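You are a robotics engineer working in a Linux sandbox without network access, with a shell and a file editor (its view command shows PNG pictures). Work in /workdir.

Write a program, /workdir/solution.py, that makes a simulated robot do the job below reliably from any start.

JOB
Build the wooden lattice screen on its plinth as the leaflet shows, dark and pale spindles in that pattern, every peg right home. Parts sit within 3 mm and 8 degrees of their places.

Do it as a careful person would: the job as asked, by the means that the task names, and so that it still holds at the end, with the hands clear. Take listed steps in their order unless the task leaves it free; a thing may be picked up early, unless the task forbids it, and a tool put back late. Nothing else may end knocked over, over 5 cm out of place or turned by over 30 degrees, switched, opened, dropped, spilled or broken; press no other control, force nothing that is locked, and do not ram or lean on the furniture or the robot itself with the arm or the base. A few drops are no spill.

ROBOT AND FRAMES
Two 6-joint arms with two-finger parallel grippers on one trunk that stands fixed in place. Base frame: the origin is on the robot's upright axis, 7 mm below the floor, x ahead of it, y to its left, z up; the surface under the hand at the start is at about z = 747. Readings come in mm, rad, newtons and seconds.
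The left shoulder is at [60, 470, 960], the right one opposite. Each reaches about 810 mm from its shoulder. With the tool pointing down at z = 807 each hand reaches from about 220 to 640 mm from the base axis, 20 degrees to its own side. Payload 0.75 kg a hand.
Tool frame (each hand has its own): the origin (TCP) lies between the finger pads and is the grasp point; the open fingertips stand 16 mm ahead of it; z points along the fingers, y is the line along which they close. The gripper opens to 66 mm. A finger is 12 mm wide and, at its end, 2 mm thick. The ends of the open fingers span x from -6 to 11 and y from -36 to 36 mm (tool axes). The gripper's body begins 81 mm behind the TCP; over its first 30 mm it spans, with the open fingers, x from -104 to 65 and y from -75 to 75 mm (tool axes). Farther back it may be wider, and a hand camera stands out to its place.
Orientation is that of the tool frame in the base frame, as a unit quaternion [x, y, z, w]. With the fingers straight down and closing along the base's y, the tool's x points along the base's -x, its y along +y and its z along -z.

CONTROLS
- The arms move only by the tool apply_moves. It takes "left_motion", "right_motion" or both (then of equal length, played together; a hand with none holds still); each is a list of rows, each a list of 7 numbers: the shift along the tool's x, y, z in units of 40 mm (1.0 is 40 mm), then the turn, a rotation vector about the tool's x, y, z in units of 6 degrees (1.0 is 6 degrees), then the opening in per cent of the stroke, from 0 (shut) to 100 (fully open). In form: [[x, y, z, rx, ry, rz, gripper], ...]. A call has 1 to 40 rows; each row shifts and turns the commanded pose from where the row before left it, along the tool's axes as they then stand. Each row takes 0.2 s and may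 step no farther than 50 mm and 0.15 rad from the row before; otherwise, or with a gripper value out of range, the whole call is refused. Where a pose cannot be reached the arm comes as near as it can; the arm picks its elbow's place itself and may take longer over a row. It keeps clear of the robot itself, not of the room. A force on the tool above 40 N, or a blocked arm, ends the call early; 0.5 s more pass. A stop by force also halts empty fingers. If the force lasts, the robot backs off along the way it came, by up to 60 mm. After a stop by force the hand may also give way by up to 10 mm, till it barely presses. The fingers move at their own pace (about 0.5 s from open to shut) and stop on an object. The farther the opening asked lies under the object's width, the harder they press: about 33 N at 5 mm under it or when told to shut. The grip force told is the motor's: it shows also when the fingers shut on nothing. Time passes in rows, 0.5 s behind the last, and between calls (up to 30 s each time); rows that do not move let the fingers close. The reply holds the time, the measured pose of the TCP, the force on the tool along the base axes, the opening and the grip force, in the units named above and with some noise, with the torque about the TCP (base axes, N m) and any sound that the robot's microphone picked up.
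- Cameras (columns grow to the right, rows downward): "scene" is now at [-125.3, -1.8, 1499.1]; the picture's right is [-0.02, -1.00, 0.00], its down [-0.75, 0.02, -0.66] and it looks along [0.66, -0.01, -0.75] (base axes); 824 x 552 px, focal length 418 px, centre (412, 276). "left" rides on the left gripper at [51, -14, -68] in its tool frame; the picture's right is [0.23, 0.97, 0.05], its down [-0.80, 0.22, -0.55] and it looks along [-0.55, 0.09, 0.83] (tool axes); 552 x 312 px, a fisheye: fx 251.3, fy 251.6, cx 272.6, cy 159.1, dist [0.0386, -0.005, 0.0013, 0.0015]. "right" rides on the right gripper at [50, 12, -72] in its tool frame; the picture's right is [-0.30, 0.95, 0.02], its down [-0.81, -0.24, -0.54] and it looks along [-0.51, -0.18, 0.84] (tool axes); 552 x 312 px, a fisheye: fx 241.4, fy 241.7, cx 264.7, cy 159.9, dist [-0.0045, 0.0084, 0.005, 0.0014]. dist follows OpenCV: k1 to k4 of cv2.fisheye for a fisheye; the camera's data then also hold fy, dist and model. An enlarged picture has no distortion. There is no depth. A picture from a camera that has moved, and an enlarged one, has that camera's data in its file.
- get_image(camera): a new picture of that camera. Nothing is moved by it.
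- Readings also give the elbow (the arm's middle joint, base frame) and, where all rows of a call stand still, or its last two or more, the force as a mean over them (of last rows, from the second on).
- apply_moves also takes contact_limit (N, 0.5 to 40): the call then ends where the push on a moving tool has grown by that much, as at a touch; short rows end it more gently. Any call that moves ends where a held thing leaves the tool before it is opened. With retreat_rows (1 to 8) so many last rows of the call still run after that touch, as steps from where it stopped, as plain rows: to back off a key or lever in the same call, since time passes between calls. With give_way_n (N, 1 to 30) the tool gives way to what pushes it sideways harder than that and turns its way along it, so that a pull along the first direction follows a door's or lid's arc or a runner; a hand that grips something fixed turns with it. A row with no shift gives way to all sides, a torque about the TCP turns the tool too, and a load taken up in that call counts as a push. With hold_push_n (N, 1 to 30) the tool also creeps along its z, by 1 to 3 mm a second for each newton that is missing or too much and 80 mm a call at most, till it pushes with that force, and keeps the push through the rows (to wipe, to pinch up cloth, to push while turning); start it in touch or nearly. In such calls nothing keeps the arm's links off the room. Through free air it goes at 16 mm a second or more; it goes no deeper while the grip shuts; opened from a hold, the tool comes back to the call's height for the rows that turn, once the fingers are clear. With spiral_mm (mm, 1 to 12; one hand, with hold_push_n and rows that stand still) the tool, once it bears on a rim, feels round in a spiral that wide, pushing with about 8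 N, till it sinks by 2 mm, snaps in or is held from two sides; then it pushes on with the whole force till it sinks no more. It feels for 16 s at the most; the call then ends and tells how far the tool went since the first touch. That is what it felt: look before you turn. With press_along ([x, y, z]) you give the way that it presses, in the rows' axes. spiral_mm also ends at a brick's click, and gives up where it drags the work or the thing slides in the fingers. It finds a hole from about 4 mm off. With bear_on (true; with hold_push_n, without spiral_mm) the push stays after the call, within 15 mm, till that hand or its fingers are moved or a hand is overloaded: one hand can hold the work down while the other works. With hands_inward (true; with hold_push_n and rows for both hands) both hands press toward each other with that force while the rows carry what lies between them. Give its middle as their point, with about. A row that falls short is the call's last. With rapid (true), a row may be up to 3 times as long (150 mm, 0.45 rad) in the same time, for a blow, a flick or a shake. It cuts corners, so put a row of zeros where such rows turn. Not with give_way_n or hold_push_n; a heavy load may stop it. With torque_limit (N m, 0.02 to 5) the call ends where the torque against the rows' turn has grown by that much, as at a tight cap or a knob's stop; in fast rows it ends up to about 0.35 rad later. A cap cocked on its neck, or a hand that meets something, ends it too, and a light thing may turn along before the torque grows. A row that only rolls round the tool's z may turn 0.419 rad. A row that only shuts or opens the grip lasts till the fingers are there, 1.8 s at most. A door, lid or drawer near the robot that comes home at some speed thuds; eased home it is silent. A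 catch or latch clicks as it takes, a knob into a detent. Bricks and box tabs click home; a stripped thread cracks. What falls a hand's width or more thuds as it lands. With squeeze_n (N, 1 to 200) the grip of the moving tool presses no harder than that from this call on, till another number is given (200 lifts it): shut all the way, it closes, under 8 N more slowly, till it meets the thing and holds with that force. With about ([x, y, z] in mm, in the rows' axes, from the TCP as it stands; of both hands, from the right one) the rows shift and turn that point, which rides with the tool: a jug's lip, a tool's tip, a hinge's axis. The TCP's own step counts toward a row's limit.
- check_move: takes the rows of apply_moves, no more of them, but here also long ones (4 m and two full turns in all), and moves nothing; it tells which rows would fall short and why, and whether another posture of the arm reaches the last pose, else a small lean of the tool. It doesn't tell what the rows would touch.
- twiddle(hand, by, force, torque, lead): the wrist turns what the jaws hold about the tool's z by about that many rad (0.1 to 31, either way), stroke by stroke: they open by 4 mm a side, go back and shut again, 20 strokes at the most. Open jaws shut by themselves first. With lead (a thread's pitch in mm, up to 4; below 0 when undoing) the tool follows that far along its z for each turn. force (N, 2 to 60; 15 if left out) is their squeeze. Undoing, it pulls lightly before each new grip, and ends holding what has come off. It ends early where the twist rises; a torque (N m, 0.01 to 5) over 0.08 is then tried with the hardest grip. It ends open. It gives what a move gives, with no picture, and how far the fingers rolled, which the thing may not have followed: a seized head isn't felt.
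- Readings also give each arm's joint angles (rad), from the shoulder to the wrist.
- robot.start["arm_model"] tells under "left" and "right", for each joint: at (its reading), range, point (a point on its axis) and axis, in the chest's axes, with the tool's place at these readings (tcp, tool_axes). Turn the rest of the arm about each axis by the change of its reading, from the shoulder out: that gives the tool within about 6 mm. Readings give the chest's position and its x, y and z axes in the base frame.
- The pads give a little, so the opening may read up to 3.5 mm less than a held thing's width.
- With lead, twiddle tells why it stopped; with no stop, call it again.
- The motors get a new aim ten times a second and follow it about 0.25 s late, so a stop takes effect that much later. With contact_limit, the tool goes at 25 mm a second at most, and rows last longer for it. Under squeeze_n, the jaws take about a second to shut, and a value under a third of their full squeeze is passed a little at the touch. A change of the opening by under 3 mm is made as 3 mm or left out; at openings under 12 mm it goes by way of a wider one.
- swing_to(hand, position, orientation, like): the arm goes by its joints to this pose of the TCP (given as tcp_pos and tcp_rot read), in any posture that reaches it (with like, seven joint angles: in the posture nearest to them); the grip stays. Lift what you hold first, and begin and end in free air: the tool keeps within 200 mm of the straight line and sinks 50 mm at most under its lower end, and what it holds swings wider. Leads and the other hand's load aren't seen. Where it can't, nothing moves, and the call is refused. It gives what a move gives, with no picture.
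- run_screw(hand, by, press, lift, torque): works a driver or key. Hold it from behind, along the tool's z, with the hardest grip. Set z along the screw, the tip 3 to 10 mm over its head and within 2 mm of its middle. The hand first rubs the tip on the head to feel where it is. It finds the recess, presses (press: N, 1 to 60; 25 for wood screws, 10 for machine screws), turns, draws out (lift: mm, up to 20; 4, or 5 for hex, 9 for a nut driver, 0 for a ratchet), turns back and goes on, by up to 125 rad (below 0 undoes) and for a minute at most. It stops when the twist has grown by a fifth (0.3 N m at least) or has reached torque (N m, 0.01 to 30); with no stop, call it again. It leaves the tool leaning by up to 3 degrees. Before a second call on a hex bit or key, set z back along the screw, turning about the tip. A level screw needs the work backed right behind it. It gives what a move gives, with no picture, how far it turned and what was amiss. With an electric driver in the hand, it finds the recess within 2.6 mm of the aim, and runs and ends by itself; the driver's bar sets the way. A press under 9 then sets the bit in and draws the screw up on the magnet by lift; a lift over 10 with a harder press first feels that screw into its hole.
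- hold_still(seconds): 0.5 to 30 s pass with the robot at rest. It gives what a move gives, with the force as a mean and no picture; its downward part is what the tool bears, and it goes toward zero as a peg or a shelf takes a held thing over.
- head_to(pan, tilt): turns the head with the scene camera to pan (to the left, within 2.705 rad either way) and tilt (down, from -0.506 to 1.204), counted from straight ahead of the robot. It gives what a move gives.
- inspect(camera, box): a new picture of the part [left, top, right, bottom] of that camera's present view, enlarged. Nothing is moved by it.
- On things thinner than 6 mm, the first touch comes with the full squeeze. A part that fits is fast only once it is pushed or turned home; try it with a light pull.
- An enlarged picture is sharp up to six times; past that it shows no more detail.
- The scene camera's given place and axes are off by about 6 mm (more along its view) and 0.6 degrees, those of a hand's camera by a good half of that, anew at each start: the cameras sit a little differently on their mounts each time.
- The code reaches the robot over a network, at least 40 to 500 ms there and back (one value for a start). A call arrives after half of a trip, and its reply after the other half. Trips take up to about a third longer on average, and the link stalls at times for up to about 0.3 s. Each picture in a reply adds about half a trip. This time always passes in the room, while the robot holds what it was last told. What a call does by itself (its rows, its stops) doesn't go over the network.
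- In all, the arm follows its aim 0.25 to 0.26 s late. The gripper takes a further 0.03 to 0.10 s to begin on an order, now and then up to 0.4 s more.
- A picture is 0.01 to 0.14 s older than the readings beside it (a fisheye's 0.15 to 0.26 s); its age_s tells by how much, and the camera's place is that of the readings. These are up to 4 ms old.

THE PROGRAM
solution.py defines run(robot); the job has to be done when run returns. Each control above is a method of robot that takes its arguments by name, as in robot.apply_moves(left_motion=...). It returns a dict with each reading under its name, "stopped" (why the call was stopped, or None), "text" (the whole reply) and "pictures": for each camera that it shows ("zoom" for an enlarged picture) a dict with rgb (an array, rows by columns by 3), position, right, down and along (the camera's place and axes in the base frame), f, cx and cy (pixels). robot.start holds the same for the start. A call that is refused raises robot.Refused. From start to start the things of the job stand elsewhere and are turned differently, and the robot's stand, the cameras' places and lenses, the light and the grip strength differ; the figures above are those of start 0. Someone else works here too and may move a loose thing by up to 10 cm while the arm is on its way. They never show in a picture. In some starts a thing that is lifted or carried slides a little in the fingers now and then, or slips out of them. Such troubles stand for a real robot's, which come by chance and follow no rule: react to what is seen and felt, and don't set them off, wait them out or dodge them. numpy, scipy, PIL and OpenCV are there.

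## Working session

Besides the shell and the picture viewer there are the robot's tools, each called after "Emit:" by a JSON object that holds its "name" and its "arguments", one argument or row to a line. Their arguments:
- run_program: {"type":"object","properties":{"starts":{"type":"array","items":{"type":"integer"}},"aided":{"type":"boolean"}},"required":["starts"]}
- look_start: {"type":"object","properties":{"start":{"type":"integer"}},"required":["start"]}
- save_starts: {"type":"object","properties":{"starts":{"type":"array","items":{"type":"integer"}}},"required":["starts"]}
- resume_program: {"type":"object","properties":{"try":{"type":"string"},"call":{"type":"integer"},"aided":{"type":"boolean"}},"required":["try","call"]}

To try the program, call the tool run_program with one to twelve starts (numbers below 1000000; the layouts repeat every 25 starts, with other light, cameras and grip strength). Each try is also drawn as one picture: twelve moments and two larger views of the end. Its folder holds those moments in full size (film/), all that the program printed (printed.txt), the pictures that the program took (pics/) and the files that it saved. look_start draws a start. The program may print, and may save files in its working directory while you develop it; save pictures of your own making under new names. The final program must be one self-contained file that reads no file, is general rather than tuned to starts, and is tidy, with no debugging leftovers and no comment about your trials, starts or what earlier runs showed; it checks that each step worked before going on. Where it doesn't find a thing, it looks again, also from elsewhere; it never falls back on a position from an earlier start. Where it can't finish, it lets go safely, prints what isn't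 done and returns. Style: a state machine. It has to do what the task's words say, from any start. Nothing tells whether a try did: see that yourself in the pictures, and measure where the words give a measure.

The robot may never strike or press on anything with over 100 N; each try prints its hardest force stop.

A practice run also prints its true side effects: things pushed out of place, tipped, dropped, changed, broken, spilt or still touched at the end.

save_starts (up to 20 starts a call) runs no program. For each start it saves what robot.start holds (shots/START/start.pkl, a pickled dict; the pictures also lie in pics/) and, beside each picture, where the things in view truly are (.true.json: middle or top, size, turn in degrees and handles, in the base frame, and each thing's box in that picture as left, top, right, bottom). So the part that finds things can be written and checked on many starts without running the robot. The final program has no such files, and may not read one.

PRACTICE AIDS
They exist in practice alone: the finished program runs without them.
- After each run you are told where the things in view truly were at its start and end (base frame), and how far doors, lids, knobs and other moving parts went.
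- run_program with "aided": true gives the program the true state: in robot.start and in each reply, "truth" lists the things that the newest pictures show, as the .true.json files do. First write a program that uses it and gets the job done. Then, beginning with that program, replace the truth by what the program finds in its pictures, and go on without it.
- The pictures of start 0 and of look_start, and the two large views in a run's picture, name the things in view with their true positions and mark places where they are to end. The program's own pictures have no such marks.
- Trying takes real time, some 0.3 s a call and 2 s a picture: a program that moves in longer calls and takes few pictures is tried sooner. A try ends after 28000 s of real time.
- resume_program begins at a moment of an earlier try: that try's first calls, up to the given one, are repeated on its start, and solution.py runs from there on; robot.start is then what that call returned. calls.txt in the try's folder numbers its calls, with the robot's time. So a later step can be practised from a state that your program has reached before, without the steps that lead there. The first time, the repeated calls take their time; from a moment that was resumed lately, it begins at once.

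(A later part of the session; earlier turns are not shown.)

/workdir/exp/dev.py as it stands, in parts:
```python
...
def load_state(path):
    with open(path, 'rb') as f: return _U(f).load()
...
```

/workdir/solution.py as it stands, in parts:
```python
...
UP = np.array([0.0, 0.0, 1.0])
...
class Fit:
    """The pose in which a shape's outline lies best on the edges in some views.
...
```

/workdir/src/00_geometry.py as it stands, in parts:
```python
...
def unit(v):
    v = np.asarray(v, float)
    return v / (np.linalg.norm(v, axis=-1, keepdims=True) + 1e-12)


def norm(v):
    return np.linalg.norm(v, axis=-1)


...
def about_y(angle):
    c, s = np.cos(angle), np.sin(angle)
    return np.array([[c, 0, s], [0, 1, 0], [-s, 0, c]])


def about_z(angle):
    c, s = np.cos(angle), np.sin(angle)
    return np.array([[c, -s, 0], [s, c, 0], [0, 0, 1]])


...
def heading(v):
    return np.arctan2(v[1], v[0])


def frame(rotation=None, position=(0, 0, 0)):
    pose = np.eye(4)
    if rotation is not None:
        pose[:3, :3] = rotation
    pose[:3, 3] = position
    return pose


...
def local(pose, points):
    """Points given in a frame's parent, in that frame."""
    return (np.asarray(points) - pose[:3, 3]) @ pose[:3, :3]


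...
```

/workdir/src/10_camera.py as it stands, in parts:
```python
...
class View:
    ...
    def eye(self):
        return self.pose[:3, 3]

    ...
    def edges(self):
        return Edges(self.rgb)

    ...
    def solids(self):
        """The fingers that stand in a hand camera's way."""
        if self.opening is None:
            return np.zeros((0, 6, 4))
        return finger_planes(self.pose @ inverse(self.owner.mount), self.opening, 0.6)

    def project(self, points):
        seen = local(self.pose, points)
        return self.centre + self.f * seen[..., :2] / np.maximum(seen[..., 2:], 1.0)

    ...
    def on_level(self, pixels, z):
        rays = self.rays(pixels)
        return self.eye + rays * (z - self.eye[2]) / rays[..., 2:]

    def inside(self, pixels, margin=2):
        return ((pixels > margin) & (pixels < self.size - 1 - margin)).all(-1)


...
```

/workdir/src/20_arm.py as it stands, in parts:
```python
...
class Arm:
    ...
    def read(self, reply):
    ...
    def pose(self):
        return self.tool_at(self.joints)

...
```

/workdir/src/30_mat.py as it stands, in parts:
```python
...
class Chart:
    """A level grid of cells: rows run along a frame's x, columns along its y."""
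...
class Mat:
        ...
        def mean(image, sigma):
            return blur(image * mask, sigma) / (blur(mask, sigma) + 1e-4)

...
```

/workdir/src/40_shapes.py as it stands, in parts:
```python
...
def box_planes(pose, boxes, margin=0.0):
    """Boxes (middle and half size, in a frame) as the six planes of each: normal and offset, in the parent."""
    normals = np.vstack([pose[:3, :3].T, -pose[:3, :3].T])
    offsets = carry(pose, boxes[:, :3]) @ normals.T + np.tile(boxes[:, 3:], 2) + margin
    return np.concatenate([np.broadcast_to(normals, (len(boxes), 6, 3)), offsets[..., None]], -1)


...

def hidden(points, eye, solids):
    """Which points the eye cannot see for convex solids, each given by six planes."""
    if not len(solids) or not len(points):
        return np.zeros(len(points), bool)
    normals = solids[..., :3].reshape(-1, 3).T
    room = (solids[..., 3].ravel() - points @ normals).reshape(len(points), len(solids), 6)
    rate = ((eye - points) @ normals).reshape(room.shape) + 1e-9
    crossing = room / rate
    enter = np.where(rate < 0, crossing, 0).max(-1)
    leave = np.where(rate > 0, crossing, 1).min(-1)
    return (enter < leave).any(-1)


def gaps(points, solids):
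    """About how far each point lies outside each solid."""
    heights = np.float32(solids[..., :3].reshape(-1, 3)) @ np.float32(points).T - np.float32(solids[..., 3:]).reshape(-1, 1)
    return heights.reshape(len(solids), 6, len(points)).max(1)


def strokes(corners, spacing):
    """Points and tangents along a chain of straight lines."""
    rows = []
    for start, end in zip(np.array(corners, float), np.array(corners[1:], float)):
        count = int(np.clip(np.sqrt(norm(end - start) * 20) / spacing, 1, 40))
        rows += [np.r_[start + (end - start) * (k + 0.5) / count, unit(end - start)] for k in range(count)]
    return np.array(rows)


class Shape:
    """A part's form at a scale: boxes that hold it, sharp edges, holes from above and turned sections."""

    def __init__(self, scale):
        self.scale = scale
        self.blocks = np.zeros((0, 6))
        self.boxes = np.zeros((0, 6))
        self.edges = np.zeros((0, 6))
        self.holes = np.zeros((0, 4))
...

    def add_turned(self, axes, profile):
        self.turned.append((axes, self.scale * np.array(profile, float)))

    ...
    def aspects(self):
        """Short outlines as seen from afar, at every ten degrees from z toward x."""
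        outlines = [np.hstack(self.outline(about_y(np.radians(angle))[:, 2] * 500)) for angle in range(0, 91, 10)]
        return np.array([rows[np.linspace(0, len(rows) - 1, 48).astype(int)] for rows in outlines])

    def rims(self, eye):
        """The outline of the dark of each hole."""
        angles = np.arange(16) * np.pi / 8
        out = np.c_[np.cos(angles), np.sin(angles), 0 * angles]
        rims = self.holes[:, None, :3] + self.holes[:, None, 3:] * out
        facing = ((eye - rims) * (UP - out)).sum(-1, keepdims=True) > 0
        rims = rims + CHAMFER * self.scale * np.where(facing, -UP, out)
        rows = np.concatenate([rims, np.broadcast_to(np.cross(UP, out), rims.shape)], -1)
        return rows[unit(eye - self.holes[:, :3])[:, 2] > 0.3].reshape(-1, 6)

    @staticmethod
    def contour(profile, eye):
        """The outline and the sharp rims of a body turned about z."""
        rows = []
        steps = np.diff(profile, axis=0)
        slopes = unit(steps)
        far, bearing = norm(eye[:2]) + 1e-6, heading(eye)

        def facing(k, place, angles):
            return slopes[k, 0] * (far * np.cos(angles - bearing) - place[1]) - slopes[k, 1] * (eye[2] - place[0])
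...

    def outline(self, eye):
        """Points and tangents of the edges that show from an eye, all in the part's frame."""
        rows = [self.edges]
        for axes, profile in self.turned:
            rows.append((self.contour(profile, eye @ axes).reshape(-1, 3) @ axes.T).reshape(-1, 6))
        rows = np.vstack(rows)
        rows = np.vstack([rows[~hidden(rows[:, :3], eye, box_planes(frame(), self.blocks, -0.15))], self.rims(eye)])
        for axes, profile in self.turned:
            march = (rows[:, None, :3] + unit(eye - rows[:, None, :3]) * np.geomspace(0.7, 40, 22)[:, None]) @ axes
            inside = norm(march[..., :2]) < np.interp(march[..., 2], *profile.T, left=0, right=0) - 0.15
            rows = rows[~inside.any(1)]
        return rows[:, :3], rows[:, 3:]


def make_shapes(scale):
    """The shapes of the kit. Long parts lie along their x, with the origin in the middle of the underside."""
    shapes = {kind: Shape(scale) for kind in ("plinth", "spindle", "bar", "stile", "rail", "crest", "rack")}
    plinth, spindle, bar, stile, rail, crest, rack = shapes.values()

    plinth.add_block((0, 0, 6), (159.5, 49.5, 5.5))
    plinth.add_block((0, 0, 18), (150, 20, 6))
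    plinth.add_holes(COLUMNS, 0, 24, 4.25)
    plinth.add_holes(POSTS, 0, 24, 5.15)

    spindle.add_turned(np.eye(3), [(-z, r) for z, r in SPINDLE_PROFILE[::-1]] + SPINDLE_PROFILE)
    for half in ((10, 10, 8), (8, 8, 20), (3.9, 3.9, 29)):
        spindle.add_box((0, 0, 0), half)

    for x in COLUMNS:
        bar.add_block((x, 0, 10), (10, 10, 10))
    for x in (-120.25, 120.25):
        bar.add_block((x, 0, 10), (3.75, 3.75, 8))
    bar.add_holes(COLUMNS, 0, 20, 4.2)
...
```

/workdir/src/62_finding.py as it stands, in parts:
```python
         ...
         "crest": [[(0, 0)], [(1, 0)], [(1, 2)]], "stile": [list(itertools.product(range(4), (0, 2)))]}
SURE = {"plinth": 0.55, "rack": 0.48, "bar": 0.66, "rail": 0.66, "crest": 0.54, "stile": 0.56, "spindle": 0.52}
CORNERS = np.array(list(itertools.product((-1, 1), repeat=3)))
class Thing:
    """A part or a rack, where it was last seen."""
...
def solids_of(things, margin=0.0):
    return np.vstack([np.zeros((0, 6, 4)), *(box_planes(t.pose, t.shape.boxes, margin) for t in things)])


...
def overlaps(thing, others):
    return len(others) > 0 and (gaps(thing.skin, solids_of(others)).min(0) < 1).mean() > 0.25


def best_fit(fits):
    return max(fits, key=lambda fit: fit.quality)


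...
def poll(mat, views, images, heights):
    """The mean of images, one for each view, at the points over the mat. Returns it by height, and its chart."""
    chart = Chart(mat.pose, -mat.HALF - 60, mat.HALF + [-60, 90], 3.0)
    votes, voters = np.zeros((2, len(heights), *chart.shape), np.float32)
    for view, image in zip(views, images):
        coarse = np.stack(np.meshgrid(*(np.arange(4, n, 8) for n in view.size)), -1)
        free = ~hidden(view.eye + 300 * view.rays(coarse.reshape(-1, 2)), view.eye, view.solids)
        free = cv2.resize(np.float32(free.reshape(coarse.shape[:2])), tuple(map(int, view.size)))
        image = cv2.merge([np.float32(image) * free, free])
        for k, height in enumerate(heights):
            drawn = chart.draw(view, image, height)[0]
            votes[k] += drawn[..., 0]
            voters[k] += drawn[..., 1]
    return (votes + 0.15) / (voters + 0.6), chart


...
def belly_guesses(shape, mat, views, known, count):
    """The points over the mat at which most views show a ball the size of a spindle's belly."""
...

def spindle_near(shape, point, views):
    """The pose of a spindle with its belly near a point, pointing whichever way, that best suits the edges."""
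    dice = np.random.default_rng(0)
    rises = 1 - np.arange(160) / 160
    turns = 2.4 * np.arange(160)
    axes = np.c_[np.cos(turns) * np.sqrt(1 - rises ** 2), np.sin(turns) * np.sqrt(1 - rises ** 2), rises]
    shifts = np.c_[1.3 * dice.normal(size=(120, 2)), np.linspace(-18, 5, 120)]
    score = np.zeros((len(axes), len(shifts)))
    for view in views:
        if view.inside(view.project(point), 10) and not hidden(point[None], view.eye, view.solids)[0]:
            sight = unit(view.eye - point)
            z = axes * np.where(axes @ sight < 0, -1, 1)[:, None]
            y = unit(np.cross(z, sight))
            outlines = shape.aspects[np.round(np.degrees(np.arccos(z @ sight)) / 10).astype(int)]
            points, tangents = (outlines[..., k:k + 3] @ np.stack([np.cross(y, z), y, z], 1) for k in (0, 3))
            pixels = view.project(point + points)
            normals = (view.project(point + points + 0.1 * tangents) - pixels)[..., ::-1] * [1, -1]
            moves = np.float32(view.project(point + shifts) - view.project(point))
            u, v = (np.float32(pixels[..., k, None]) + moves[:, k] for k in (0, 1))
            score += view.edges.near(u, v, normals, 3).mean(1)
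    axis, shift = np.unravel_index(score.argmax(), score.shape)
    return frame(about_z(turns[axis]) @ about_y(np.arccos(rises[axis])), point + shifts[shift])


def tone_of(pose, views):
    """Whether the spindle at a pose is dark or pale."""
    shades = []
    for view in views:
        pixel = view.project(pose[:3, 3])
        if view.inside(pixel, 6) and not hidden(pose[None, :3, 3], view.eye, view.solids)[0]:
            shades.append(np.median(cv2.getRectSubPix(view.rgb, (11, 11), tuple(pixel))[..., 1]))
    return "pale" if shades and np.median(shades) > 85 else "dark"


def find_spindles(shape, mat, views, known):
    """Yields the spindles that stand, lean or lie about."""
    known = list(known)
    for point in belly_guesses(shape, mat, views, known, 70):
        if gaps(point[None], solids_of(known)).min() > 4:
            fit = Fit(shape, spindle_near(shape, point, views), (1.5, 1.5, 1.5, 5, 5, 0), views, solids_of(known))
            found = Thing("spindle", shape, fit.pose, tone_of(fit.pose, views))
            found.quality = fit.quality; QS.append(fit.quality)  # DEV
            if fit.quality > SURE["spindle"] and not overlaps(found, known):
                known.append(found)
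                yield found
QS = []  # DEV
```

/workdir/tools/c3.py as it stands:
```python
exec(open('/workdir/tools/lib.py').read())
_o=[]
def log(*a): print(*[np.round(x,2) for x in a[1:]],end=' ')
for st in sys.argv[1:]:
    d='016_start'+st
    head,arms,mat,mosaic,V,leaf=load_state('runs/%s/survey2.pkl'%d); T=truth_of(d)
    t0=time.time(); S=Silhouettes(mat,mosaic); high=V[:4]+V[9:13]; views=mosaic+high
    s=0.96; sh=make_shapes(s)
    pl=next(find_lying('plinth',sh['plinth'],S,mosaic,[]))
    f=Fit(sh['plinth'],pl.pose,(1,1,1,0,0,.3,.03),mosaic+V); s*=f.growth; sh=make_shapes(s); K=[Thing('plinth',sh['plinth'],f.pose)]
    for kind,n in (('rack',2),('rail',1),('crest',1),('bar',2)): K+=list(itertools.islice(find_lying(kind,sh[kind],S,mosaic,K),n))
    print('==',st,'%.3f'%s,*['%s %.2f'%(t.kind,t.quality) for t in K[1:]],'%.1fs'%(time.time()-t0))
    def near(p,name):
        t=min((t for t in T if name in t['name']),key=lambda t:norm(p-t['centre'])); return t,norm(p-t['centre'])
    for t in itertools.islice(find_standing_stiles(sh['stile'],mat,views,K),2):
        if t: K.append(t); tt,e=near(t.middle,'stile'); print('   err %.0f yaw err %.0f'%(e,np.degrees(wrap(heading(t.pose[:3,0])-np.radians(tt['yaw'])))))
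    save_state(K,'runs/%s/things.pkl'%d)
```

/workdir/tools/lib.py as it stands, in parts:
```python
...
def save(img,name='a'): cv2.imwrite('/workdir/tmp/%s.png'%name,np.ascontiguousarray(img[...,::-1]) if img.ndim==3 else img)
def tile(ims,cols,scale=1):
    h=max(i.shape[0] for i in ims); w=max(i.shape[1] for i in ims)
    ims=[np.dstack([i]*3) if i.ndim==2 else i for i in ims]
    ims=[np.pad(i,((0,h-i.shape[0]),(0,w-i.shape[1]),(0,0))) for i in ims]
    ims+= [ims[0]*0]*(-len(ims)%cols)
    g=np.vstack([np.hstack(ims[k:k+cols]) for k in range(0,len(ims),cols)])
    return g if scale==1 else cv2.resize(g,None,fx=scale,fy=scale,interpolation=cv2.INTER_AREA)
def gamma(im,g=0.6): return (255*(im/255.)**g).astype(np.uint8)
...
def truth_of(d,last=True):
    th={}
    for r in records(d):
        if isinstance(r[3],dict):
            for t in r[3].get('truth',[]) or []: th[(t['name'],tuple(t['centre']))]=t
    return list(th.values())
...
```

View /workdir/tmp/a.png

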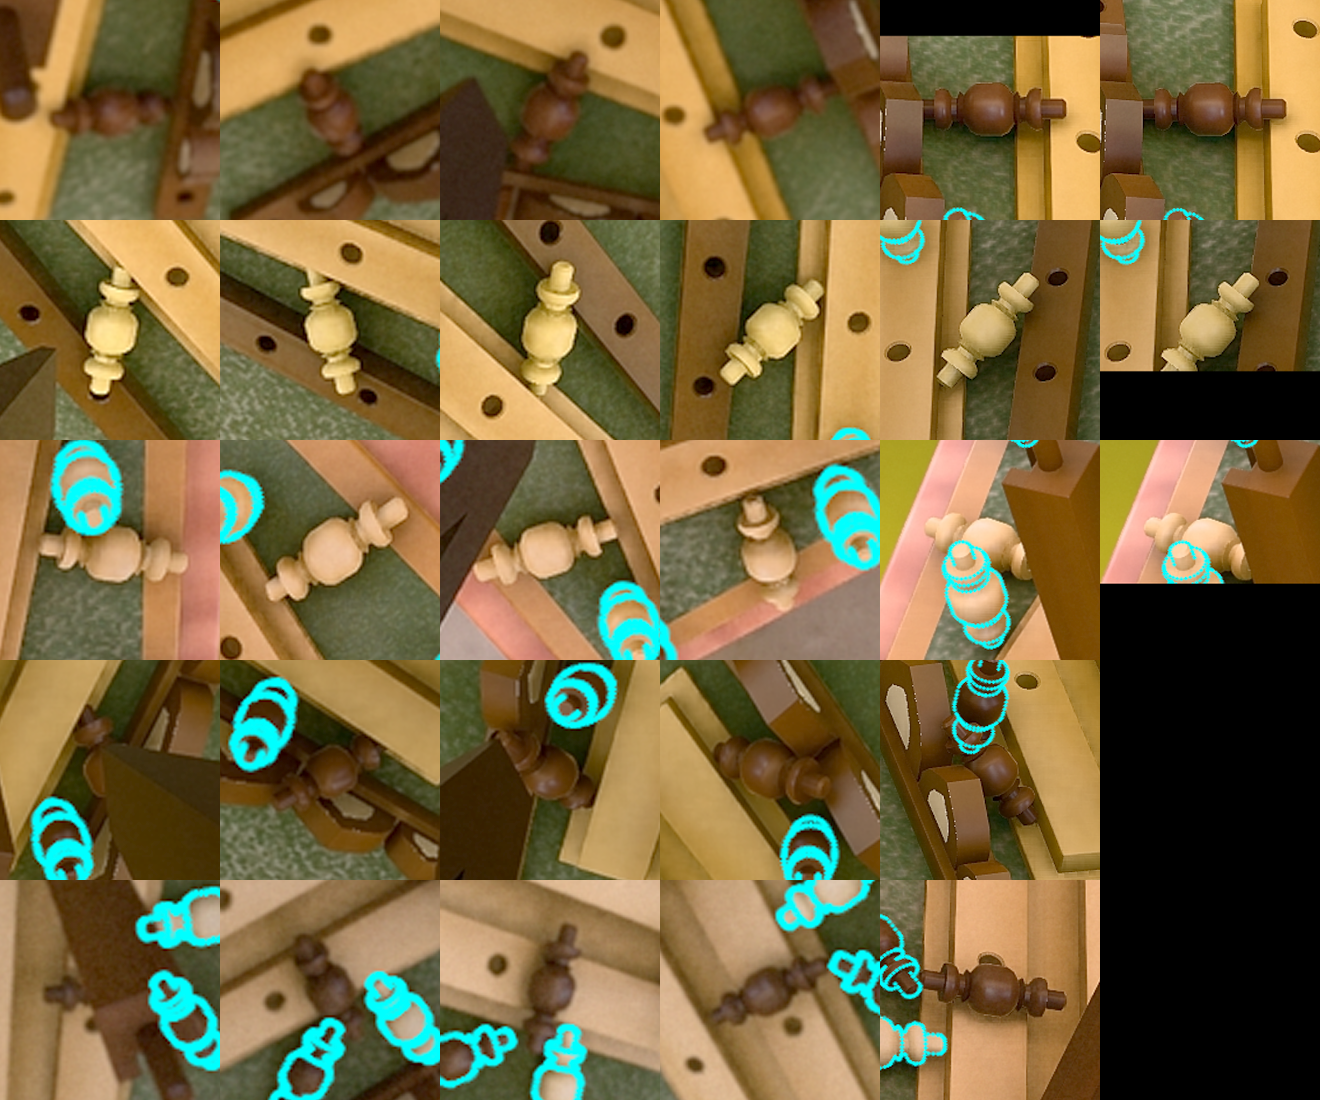

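```bash
cd /workdir && python3 - <<'EOF'
p='src/62_finding.py'; s=open(p).read()
a=s.index('def spindle_near'); b=s.index('def tone_of')
s=s[:a]+'''def spindle_near(shape, point, views, axes, shifts):
    """Of some directions and some shifts from a point, the pose of a spindle that best suits the views."""
    score = np.zeros((len(axes), len(shifts)))
    for view in views:
        if view.inside(view.project(point), 10) and not hidden(point[None], view.eye, view.solids)[0]:
            sight = unit(view.eye - point)
            z = axes * np.where(axes @ sight < 0, -1, 1)[:, None]
            y = unit(np.cross(z, sight))
            outlines = shape.aspects[np.round(np.degrees(np.arccos(z @ sight)) / 10).astype(int)]
            points, tangents = (outlines[..., k:k + 3] @ np.stack([np.cross(y, z), y, z], 1) for k in (0, 3))
            pixels = view.project(point + points)
            normals = (view.project(point + points + 0.1 * tangents) - pixels)[..., ::-1] * [1, -1]
            moves = np.float32(view.project(point + shifts) - view.project(point))
            u, v = (np.float32(pixels[..., k, None]) + moves[:, k] for k in (0, 1))
            score += (W3*view.edges.near(u, v, normals, 3).mean(1)+W6*view.edges.near(u, v, normals, 4).mean(1)) / 255
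            core = point + axes[:, None] * shape.scale * np.array([0, -24, -17, 17, 24])[:, None]
            tones = cv2.remap(view.edges.tones, np.float32(view.project(core)), None, cv2.INTER_LINEAR)
            score -= WC * np.minimum(norm(tones[:, 1:] - tones[:, :1]), 0.8).mean(1, keepdims=True)
    axis, shift = np.unravel_index(score.argmax(), score.shape)
    return frame(about_z(heading(axes[axis])) @ about_y(np.arccos(axes[axis, 2])), point + shifts[shift])


'''+s[b:]
open(p,'w').write(s)
EOF
cat > tools/c5.py <<'EOF'
exec(open('/workdir/tools/lib.py').read())
R={}
def dirs(n):
    rises = 1 - np.arange(n) / n; turns = 2.4 * np.arange(n)
    return np.c_[np.cos(turns) * np.sqrt(1 - rises ** 2), np.sin(turns) * np.sqrt(1 - rises ** 2), rises]
for st in sys.argv[1:]:
    d='016_start'+st
    head,arms,mat,mosaic,V,leaf=load_state('runs/%s/survey2.pkl'%d); T=truth_of(d); K=load_state('runs/%s/things.pkl'%d)
    views=mosaic+V[:4]+V[9:13]; sh=make_shapes(K[0].shape.scale)
    A=np.array([t.middle for t in K if t.kind in('plinth','stile')]); B=np.array([min((t['centre'] for t in T),key=lambda c:norm(a-c)) for a in A])
    M=cv2.estimateAffinePartial2D(np.float32(B[:,:2]),np.float32(A[:,:2]),method=cv2.LMEDS)[0]
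    for t in T: t['p']=np.r_[M@np.r_[t['centre'][:2],1],t['centre'][2]+(A-B)[:,2].mean()]
    G=belly_guesses(sh['spindle'],mat,views,K,200)
    for t in T:
        if 'spindle' in t['name'] and t['tilt']:
            g=G[norm(G-t['p']).argmin()]
            for cfg in [(1,0,0,160),(1,0,0,400),(0,1,0,400),(1,0,.15,400),(0,1,.15,400),(0,1,.3,400),(0,1,.3,200),(0,1,.6,400)]:
                W3,W6,WC,n=cfg
                P=spindle_near(sh['spindle'],g,views,dirs(n),np.random.default_rng(0).normal(size=(30,3))*[1.1,1.1,1.8])
                R.setdefault(cfg,[]).append(Fit(sh['spindle'],P,(1.5,1.5,1.5,6,6,0),views,solids_of(K)).quality)
for k,v in R.items(): print(k,(np.array(v)>.54).sum(),len(v),np.sort(v)[:7])
EOF
(python3 tools/c5.py 0 1 3 4 5 7 > tmp/o1.txt &  python3 tools/c5.py 9 11 12 14 17 20 > tmp/o2.txt; wait); cat tmp/o1.txt tmp/o2.txt
```

```text
(1, 0, 0, 160) 15 16 [0.45 0.56 0.59 0.62 0.62 0.62 0.63]
(1, 0, 0, 400) 15 16 [0.4  0.57 0.59 0.62 0.62 0.62 0.63]
(0, 1, 0, 400) 16 16 [0.56 0.59 0.62 0.62 0.62 0.63 0.64]
(1, 0, 0.15, 400) 16 16 [0.57 0.59 0.62 0.62 0.62 0.63 0.64]
(0, 1, 0.15, 400) 16 16 [0.56 0.59 0.62 0.62 0.62 0.63 0.64]
(0, 1, 0.3, 400) 16 16 [0.56 0.59 0.62 0.62 0.62 0.63 0.64]
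(0, 1, 0.3, 200) 16 16 [0.56 0.59 0.62 0.62 0.62 0.63 0.64]
(0, 1, 0.6, 400) 15 16 [0.37 0.56 0.59 0.62 0.62 0.62 0.63]
(1, 0, 0, 160) 15 16 [0.45 0.58 0.6  0.62 0.65 0.65 0.66]
(1, 0, 0, 400) 15 16 [0.4  0.58 0.6  0.62 0.63 0.65 0.65]
(0, 1, 0, 400) 16 16 [0.58 0.6  0.62 0.63 0.65 0.65 0.66]
(1, 0, 0.15, 400) 16 16 [0.58 0.6  0.62 0.63 0.65 0.65 0.66]
(0, 1, 0.15, 400) 16 16 [0.58 0.6  0.62 0.63 0.65 0.65 0.66]
(0, 1, 0.3, 400) 16 16 [0.58 0.6  0.62 0.63 0.65 0.65 0.66]
(0, 1, 0.3, 200) 16 16 [0.58 0.6  0.62 0.63 0.65 0.65 0.66]
(0, 1, 0.6, 400) 16 16 [0.58 0.6  0.62 0.63 0.65 0.65 0.66]
```

```bash
cd /workdir && python3 - <<'EOF'
p='src/62_finding.py'; s=open(p).read()
s=s.replace("(W3*view.edges.near(u, v, normals, 3).mean(1)+W6*view.edges.near(u, v, normals, 4).mean(1)) / 255","view.edges.near(u, v, normals, 4).mean(1) / 255").replace("WC *","0.25 *")
a=s.index('def find_spindles')
s=s[:a]+'''def find_spindles(shape, mat, views, known):
    """Yields the spindles that stand, lean or lie about, the doubtful ones last."""
    known, doubtful = list(known), []
    dice = np.random.default_rng(0)
    rises, turns = 1 - np.arange(300) / 300, 2.4 * np.arange(300)
    axes = np.c_[np.sqrt(1 - rises[:, None] ** 2) * np.c_[np.cos(turns), np.sin(turns)], rises]
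    searches = [(UP[None], np.c_[1.3 * dice.normal(size=(600, 2)), np.linspace(-19, 5, 600)]),
                (axes, dice.normal(size=(30, 3)) * [1.1, 1.1, 1.8])]
    for point in belly_guesses(shape, mat, views, known, 100):
        if gaps(point[None], solids_of(known)).min() > 4:
            fit = best_fit(Fit(shape, spindle_near(shape, point, views, *search), (1.5, 1.5, 1.5, 6, 6, 0), views,
                               solids_of(known)) for search in searches)
            found = Thing("spindle", shape, fit.pose, tone_of(fit.pose, views))
            found.quality = fit.quality; QS.append(fit.quality)  # DEV
            if fit.quality > SURE["spindle"] and not overlaps(found, known):
                known.append(found)
                yield found
            elif fit.quality > SURE["spindle"] - 0.04:
                doubtful.append((fit.quality, found))
    for _, found in sorted(doubtful, key=lambda pair: -pair[0]):
        if not overlaps(found, known):
            known.append(found)
            yield found
QS = []  # DEV
'''
s=s.replace('"spindle": 0.52','"spindle": 0.55').replace("Chart(mat.pose, -mat.HALF - 60, mat.HALF + [-60, 90], 3.0)","Chart(mat.pose, -mat.HALF - 30, mat.HALF + [-60, 30], 3.0)")
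open(p,'w').write(s)
EOF
(python3 tools/c4.py 0 1 3 4 5 7 > tmp/o1.txt & python3 tools/c4.py 9 11 12 14 17 20 > tmp/o2.txt; wait); cat tmp/o1.txt tmp/o2.txt
```

```text
0 12 62 min true 0.64 max false 0.48 [] 37s
1 11 100 min true 0.57 max false 0.44 [('dark spindle', [490.0, -295.0, 755.0], 87, -43)] 52s
3 12 24 min true 0.62 max false 0.50 [] 19s
4 12 21 min true 0.57 max false 0.50 [] 13s
5 12 21 min true 0.64 max false 0.44 [] 12s
7 12 17 min true 0.57 max false 0.46 [] 11s
9 12 16 min true 0.59 max false 0.49 [] 13s
11 12 86 min true 0.58 max false 0.49 [] 50s
12 12 15 min true 0.61 max false 0.45 [] 13s
14 12 23 min true 0.56 max false 0.46 [] 17s
17 12 16 min true 0.62 max false 0.44 [] 13s
20 12 16 min true 0.58 max false 0.45 [] 13s
```

```bash
cd /workdir && python3 - <<'EOF'
exec(open('/workdir/tools/lib.py').read())
d='016_start1'
head,arms,mat,mosaic,V,leaf=load_state('runs/%s/survey2.pkl'%d); K=load_state('runs/%s/things.pkl'%d); K2=load_state('runs/%s/things2.pkl'%d)
views=mosaic+V[:4]+V[9:13]; sh=K2[-1].shape
G=belly_guesses(sh,mat,views,K,100); k=norm(G-[498,-291,755]).argmin(); g=G[k]; print(k,g)
rises, turns = 1 - np.arange(300) / 300, 2.4 * np.arange(300)
axes = np.c_[np.sqrt(1 - rises[:, None] ** 2) * np.c_[np.cos(turns), np.sin(turns)], rises]
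for seed in range(6):
    P=spindle_near(sh,g,views,axes,np.random.default_rng(seed).normal(size=(30,3))*[1.1,1.1,1.8]); f=Fit(sh,P,(1.5,1.5,1.5,6,6,0),views,solids_of(K2)); print(P[:3,2],P[:3,3]-g,f.quality,f.pose[:3,2],f.pose[:3,3]-g)
import cProfile,pstats
pr=cProfile.Profile(); pr.enable()
for i in range(10): f=Fit(sh,P,(1.5,1.5,1.5,6,6,0),views,solids_of(K2))
pr.disable(); pstats.Stats(pr).sort_stats('cumtime').print_stats(12)
EOF
```

```text
8 [ 497.72 -290.66  755.68]
[-0.28 -0.86  0.43] [1.48 0.86 0.48] 0.6356503791501309 [-0.24 -0.92  0.31] [ 1.29  1.01 -0.44]
[-0.58  0.2   0.79] [0.65 0.98 0.58] 0.36994673626893115 [-0.48  0.25  0.84] [0.56 1.   0.46]
[-0.57  0.35  0.74] [0.79 0.23 0.51] 0.38217692960887073 [-0.47  0.38  0.8 ] [ 0.77  0.99 -0.01]
[-0.28 -0.86  0.43] [ 1.7   0.6  -0.91] 0.6372349697659578 [-0.24 -0.92  0.31] [ 1.32  1.   -0.48]
[-0.57  0.35  0.74] [0.93 0.73 1.91] 0.3678644727752855 [-0.49  0.27  0.83] [0.4  0.64 0.71]
[-0.58  0.2   0.79] [0.63 2.67 1.16] 0.3656912735538702 [-0.49  0.25  0.83] [0.6  1.11 0.48]
         795771 function calls in 2.698 seconds

   Ordered by: cumulative time
   List reduced from 222 to 12 due to restriction <12>

   ncalls  tottime  percall  cumtime  percall filename:lineno(function)
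       10    0.004    0.000    2.682    0.268 /workdir/src/50_fitting.py:88(__init__)
       30    0.002    0.000    2.123    0.071 /workdir/src/50_fitting.py:96(sights_at)
      180    0.025    0.000    2.120    0.012 /workdir/src/50_fitting.py:37(__init__)
      180    0.072    0.000    1.350    0.007 /workdir/src/40_shapes.py:140(outline)
      180    0.187    0.001    1.082    0.006 /workdir/src/40_shapes.py:113(contour)
     3160    0.105    0.000    0.515    0.000 /workdir/src/40_shapes.py:50(strokes)
      360    0.140    0.000    0.424    0.001 /workdir/src/40_shapes.py:31(hidden)
    17650    0.393    0.000    0.393    0.000 {method 'reduce' of 'numpy.ufunc' objects}
      170    0.005    0.000    0.335    0.002 {built-in method builtins.sum}
       10    0.013    0.001    0.317    0.032 /workdir/src/50_fitting.py:125(search)
      280    0.001    0.000    0.291    0.001 /workdir/src/50_fitting.py:133(<genexpr>)
```

```bash
cd /workdir && python3 - <<'EOF'
p='src/40_shapes.py'; s=open(p).read()
a=s.index('    @staticmethod\n    def contour'); b=s.index('def make_shapes')
s=s[:a]+'''    def outline(self, eye):
        """Points and tangents of the edges that show from an eye, all in the part's frame."""
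        rows = np.vstack([self.edges, *(body.contour(eye) for body in self.turned)])
        rows = np.vstack([rows[~hidden(rows[:, :3], eye, box_planes(frame(), self.blocks, -0.15))], self.rims(eye)])
        for body in self.turned:
            rows = rows[~body.hides(rows[:, :3], eye)]
        return rows[:, :3], rows[:, 3:]


'''+s[b:]
s=s.replace('''    def add_turned(self, axes, profile):
        self.turned.append((axes, self.scale * np.array(profile, float)))''','''    def add_turned(self, profile):
        self.turned.append(Turned(self.scale * np.array(profile, float)))''')
s=s.replace("add_turned(np.eye(3), ","add_turned(")
s=s.replace('''class Shape:''','''class Turned:
    """A body turned about z, given by pairs of height and radius from the bottom up."""

    def __init__(self, profile):
        self.profile = profile
        self.flanks = strokes(profile, 2.6)
        slopes, rings = unit(np.diff(profile, axis=0)), []
        for corner, before, after in zip(profile[1:], slopes, slopes[1:]):
            bend = before[1] * after[0] - before[0] * after[1]
            if bend > 0:
                angles = np.linspace(0, 2 * np.pi, int(8 + 3 * corner[1]), endpoint=False)
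                rings += [(*corner, angle, bend, *before, *after) for angle in angles]
        self.rings = np.array(rings)

    def contour(self, eye):
        """Points and tangents of the outline and of the sharp rims."""
        far, bearing = norm(eye[:2]) + 1e-6, heading(eye)
        z, r, dz, dr = self.flanks.T
        cosine = (r + dr * (eye[2] - z) / np.maximum(dz, 1e-6)) / far
        rows = []
        for angle in bearing + np.arccos(np.clip(cosine, -1, 1)) * [[-1], [1]]:
            c, s = np.cos(angle), np.sin(angle)
            rows.append(np.array([r * c, r * s, z, dr * c, dr * s, dz]).T[np.abs(cosine) < 1])
        z, r, angle, bend = self.rings[:, :4].T
        before, after = (dz * (far * np.cos(angle) - r) > dr * (eye[2] - z)
                         for dz, dr in (self.rings[:, 4:6].T, self.rings[:, 6:].T))
        c, s = np.cos(bearing + angle), np.sin(bearing + angle)
        rows.append(np.array([r * c, r * s, z, -s, c, 0 * c]).T[np.where(bend > 0.9, before | after, before ^ after)])
        return np.vstack(rows)

    def hides(self, points, eye):
        march = points[:, None] + unit(eye - points)[:, None] * 0.7 * 1.21 ** np.arange(22)[:, None]
        radii = np.interp(march[..., 2], *self.profile.T, left=0, right=0)
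        return (np.hypot(march[..., 0], march[..., 1]) < radii - 0.15).any(1)


class Shape:''')
a=s.index('def hidden'); b=s.index('def gaps')
s=s[:a]+'''def heights_over(points, solids):
    """How far each point lies outside each of the six planes of each solid."""
    planes = np.float32(solids).reshape(-1, 4)
    return (planes[:, :3] @ np.float32(points).T - planes[:, 3:]).reshape(len(solids), 6, len(points))


def hidden(points, eye, solids):
    """Which points the eye cannot see for the solids."""
    heights = heights_over(points, solids)
    rate = heights_over(eye[None], solids) - heights + 1e-9
    crossing = -heights / rate
    return (np.where(rate < 0, crossing, 0).max(1) < np.where(rate > 0, crossing, 1).min(1)).any(0)


'''+s[b:]
a=s.index('    heights = np.float32(solids[..., :3]'); b=s.index('def strokes')
s=s[:a]+"    return heights_over(points, solids).max(1)\n\n\n"+s[b:]
open(p,'w').write(s)
p='src/62_finding.py'; s=open(p).read()
s=s.replace('''    axis, shift = np.unravel_index(score.argmax(), score.shape)
    return frame(about_z(heading(axes[axis])) @ about_y(np.arccos(axes[axis, 2])), point + shifts[shift])
''','''    for _ in range(min(len(axes), 3)):
        axis, shift = np.unravel_index(score.argmax(), score.shape)
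        yield frame(about_z(heading(axes[axis])) @ about_y(np.arccos(axes[axis, 2])), point + shifts[shift])
        score[np.abs(axes @ axes[axis]) > 0.85] = -np.inf
''').replace("def spindle_near(","def spindles_near(").replace("the pose of a spindle that best suits the views","the poses of a spindle that best suit the views")
s=s.replace("""            fit = best_fit(Fit(shape, spindle_near(shape, point, views, *search), (1.5, 1.5, 1.5, 6, 6, 0), views,
                               solids_of(known)) for search in searches)
""","""            fit = best_fit(Fit(shape, pose, (1.5, 1.5, 1.5, 6, 6, 0), views, solids_of(known))
                           for search in searches for pose in spindles_near(shape, point, views, *search))
""")
open(p,'w').write(s)
EOF
(python3 tools/c4.py 0 1 3 4 5 7 > tmp/o1.txt & python3 tools/c4.py 9 11 12 14 17 20 > tmp/o2.txt; wait); cat tmp/o1.txt tmp/o2.txt
```

```text
0 12 62 min true 0.64 max false 0.49 [] 44s
1 12 17 min true 0.57 max false 0.46 [] 20s
3 12 24 min true 0.62 max false 0.51 [] 25s
4 12 21 min true 0.57 max false 0.47 [] 18s
5 12 21 min true 0.65 max false 0.45 [] 22s
7 12 17 min true 0.57 max false 0.46 [] 19s
9 12 16 min true 0.59 max false 0.50 [] 15s
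11 12 86 min true 0.58 max false 0.49 [] 62s
12 12 15 min true 0.61 max false 0.45 [] 16s
14 12 23 min true 0.56 max false 0.46 [] 22s
17 12 16 min true 0.62 max false 0.45 [] 17s
20 12 16 min true 0.58 max false 0.45 [] 17s
```

```bash
cd /workdir && python3 - <<'EOF'
exec(open('/workdir/tools/lib.py').read())
head,arms,mat,mosaic,V,leaf=load_state('runs/016_start14/survey2.pkl')
w=head.whole; g=w.rgb[:,380:440].mean((1,2)); r=380+np.argmin(np.diff(g[380:470]))+.5; print(r)
ims=[]
for k in (2,11,1,10):
    v=V[k]; im=gamma(v.rgb,.6).copy()
    for z,c in ((790,(255,0,0)),(830,(0,255,0)),(870,(0,128,255))):
        x=w.on_level(np.array([410,r]),z)[0]; print(z,x)
        P=np.array([[x,y,z] for y in range(-600,600,15)]); P=P[local(v.pose,P)[:,2]>30]
        for p in v.project(P): cv2.circle(im,tuple(p.astype(int)),1,c,-1)
    ims.append(im)
save(tile(ims,4,.7))
EOF
```

```text
389.5
790 262.2084096888019
830 240.65525604866443
870 219.10210240852692
790 262.2084096888019
830 240.65525604866443
870 219.10210240852692
790 262.2084096888019
830 240.65525604866443
870 219.10210240852692
790 262.2084096888019
830 240.65525604866443
870 219.10210240852692
```

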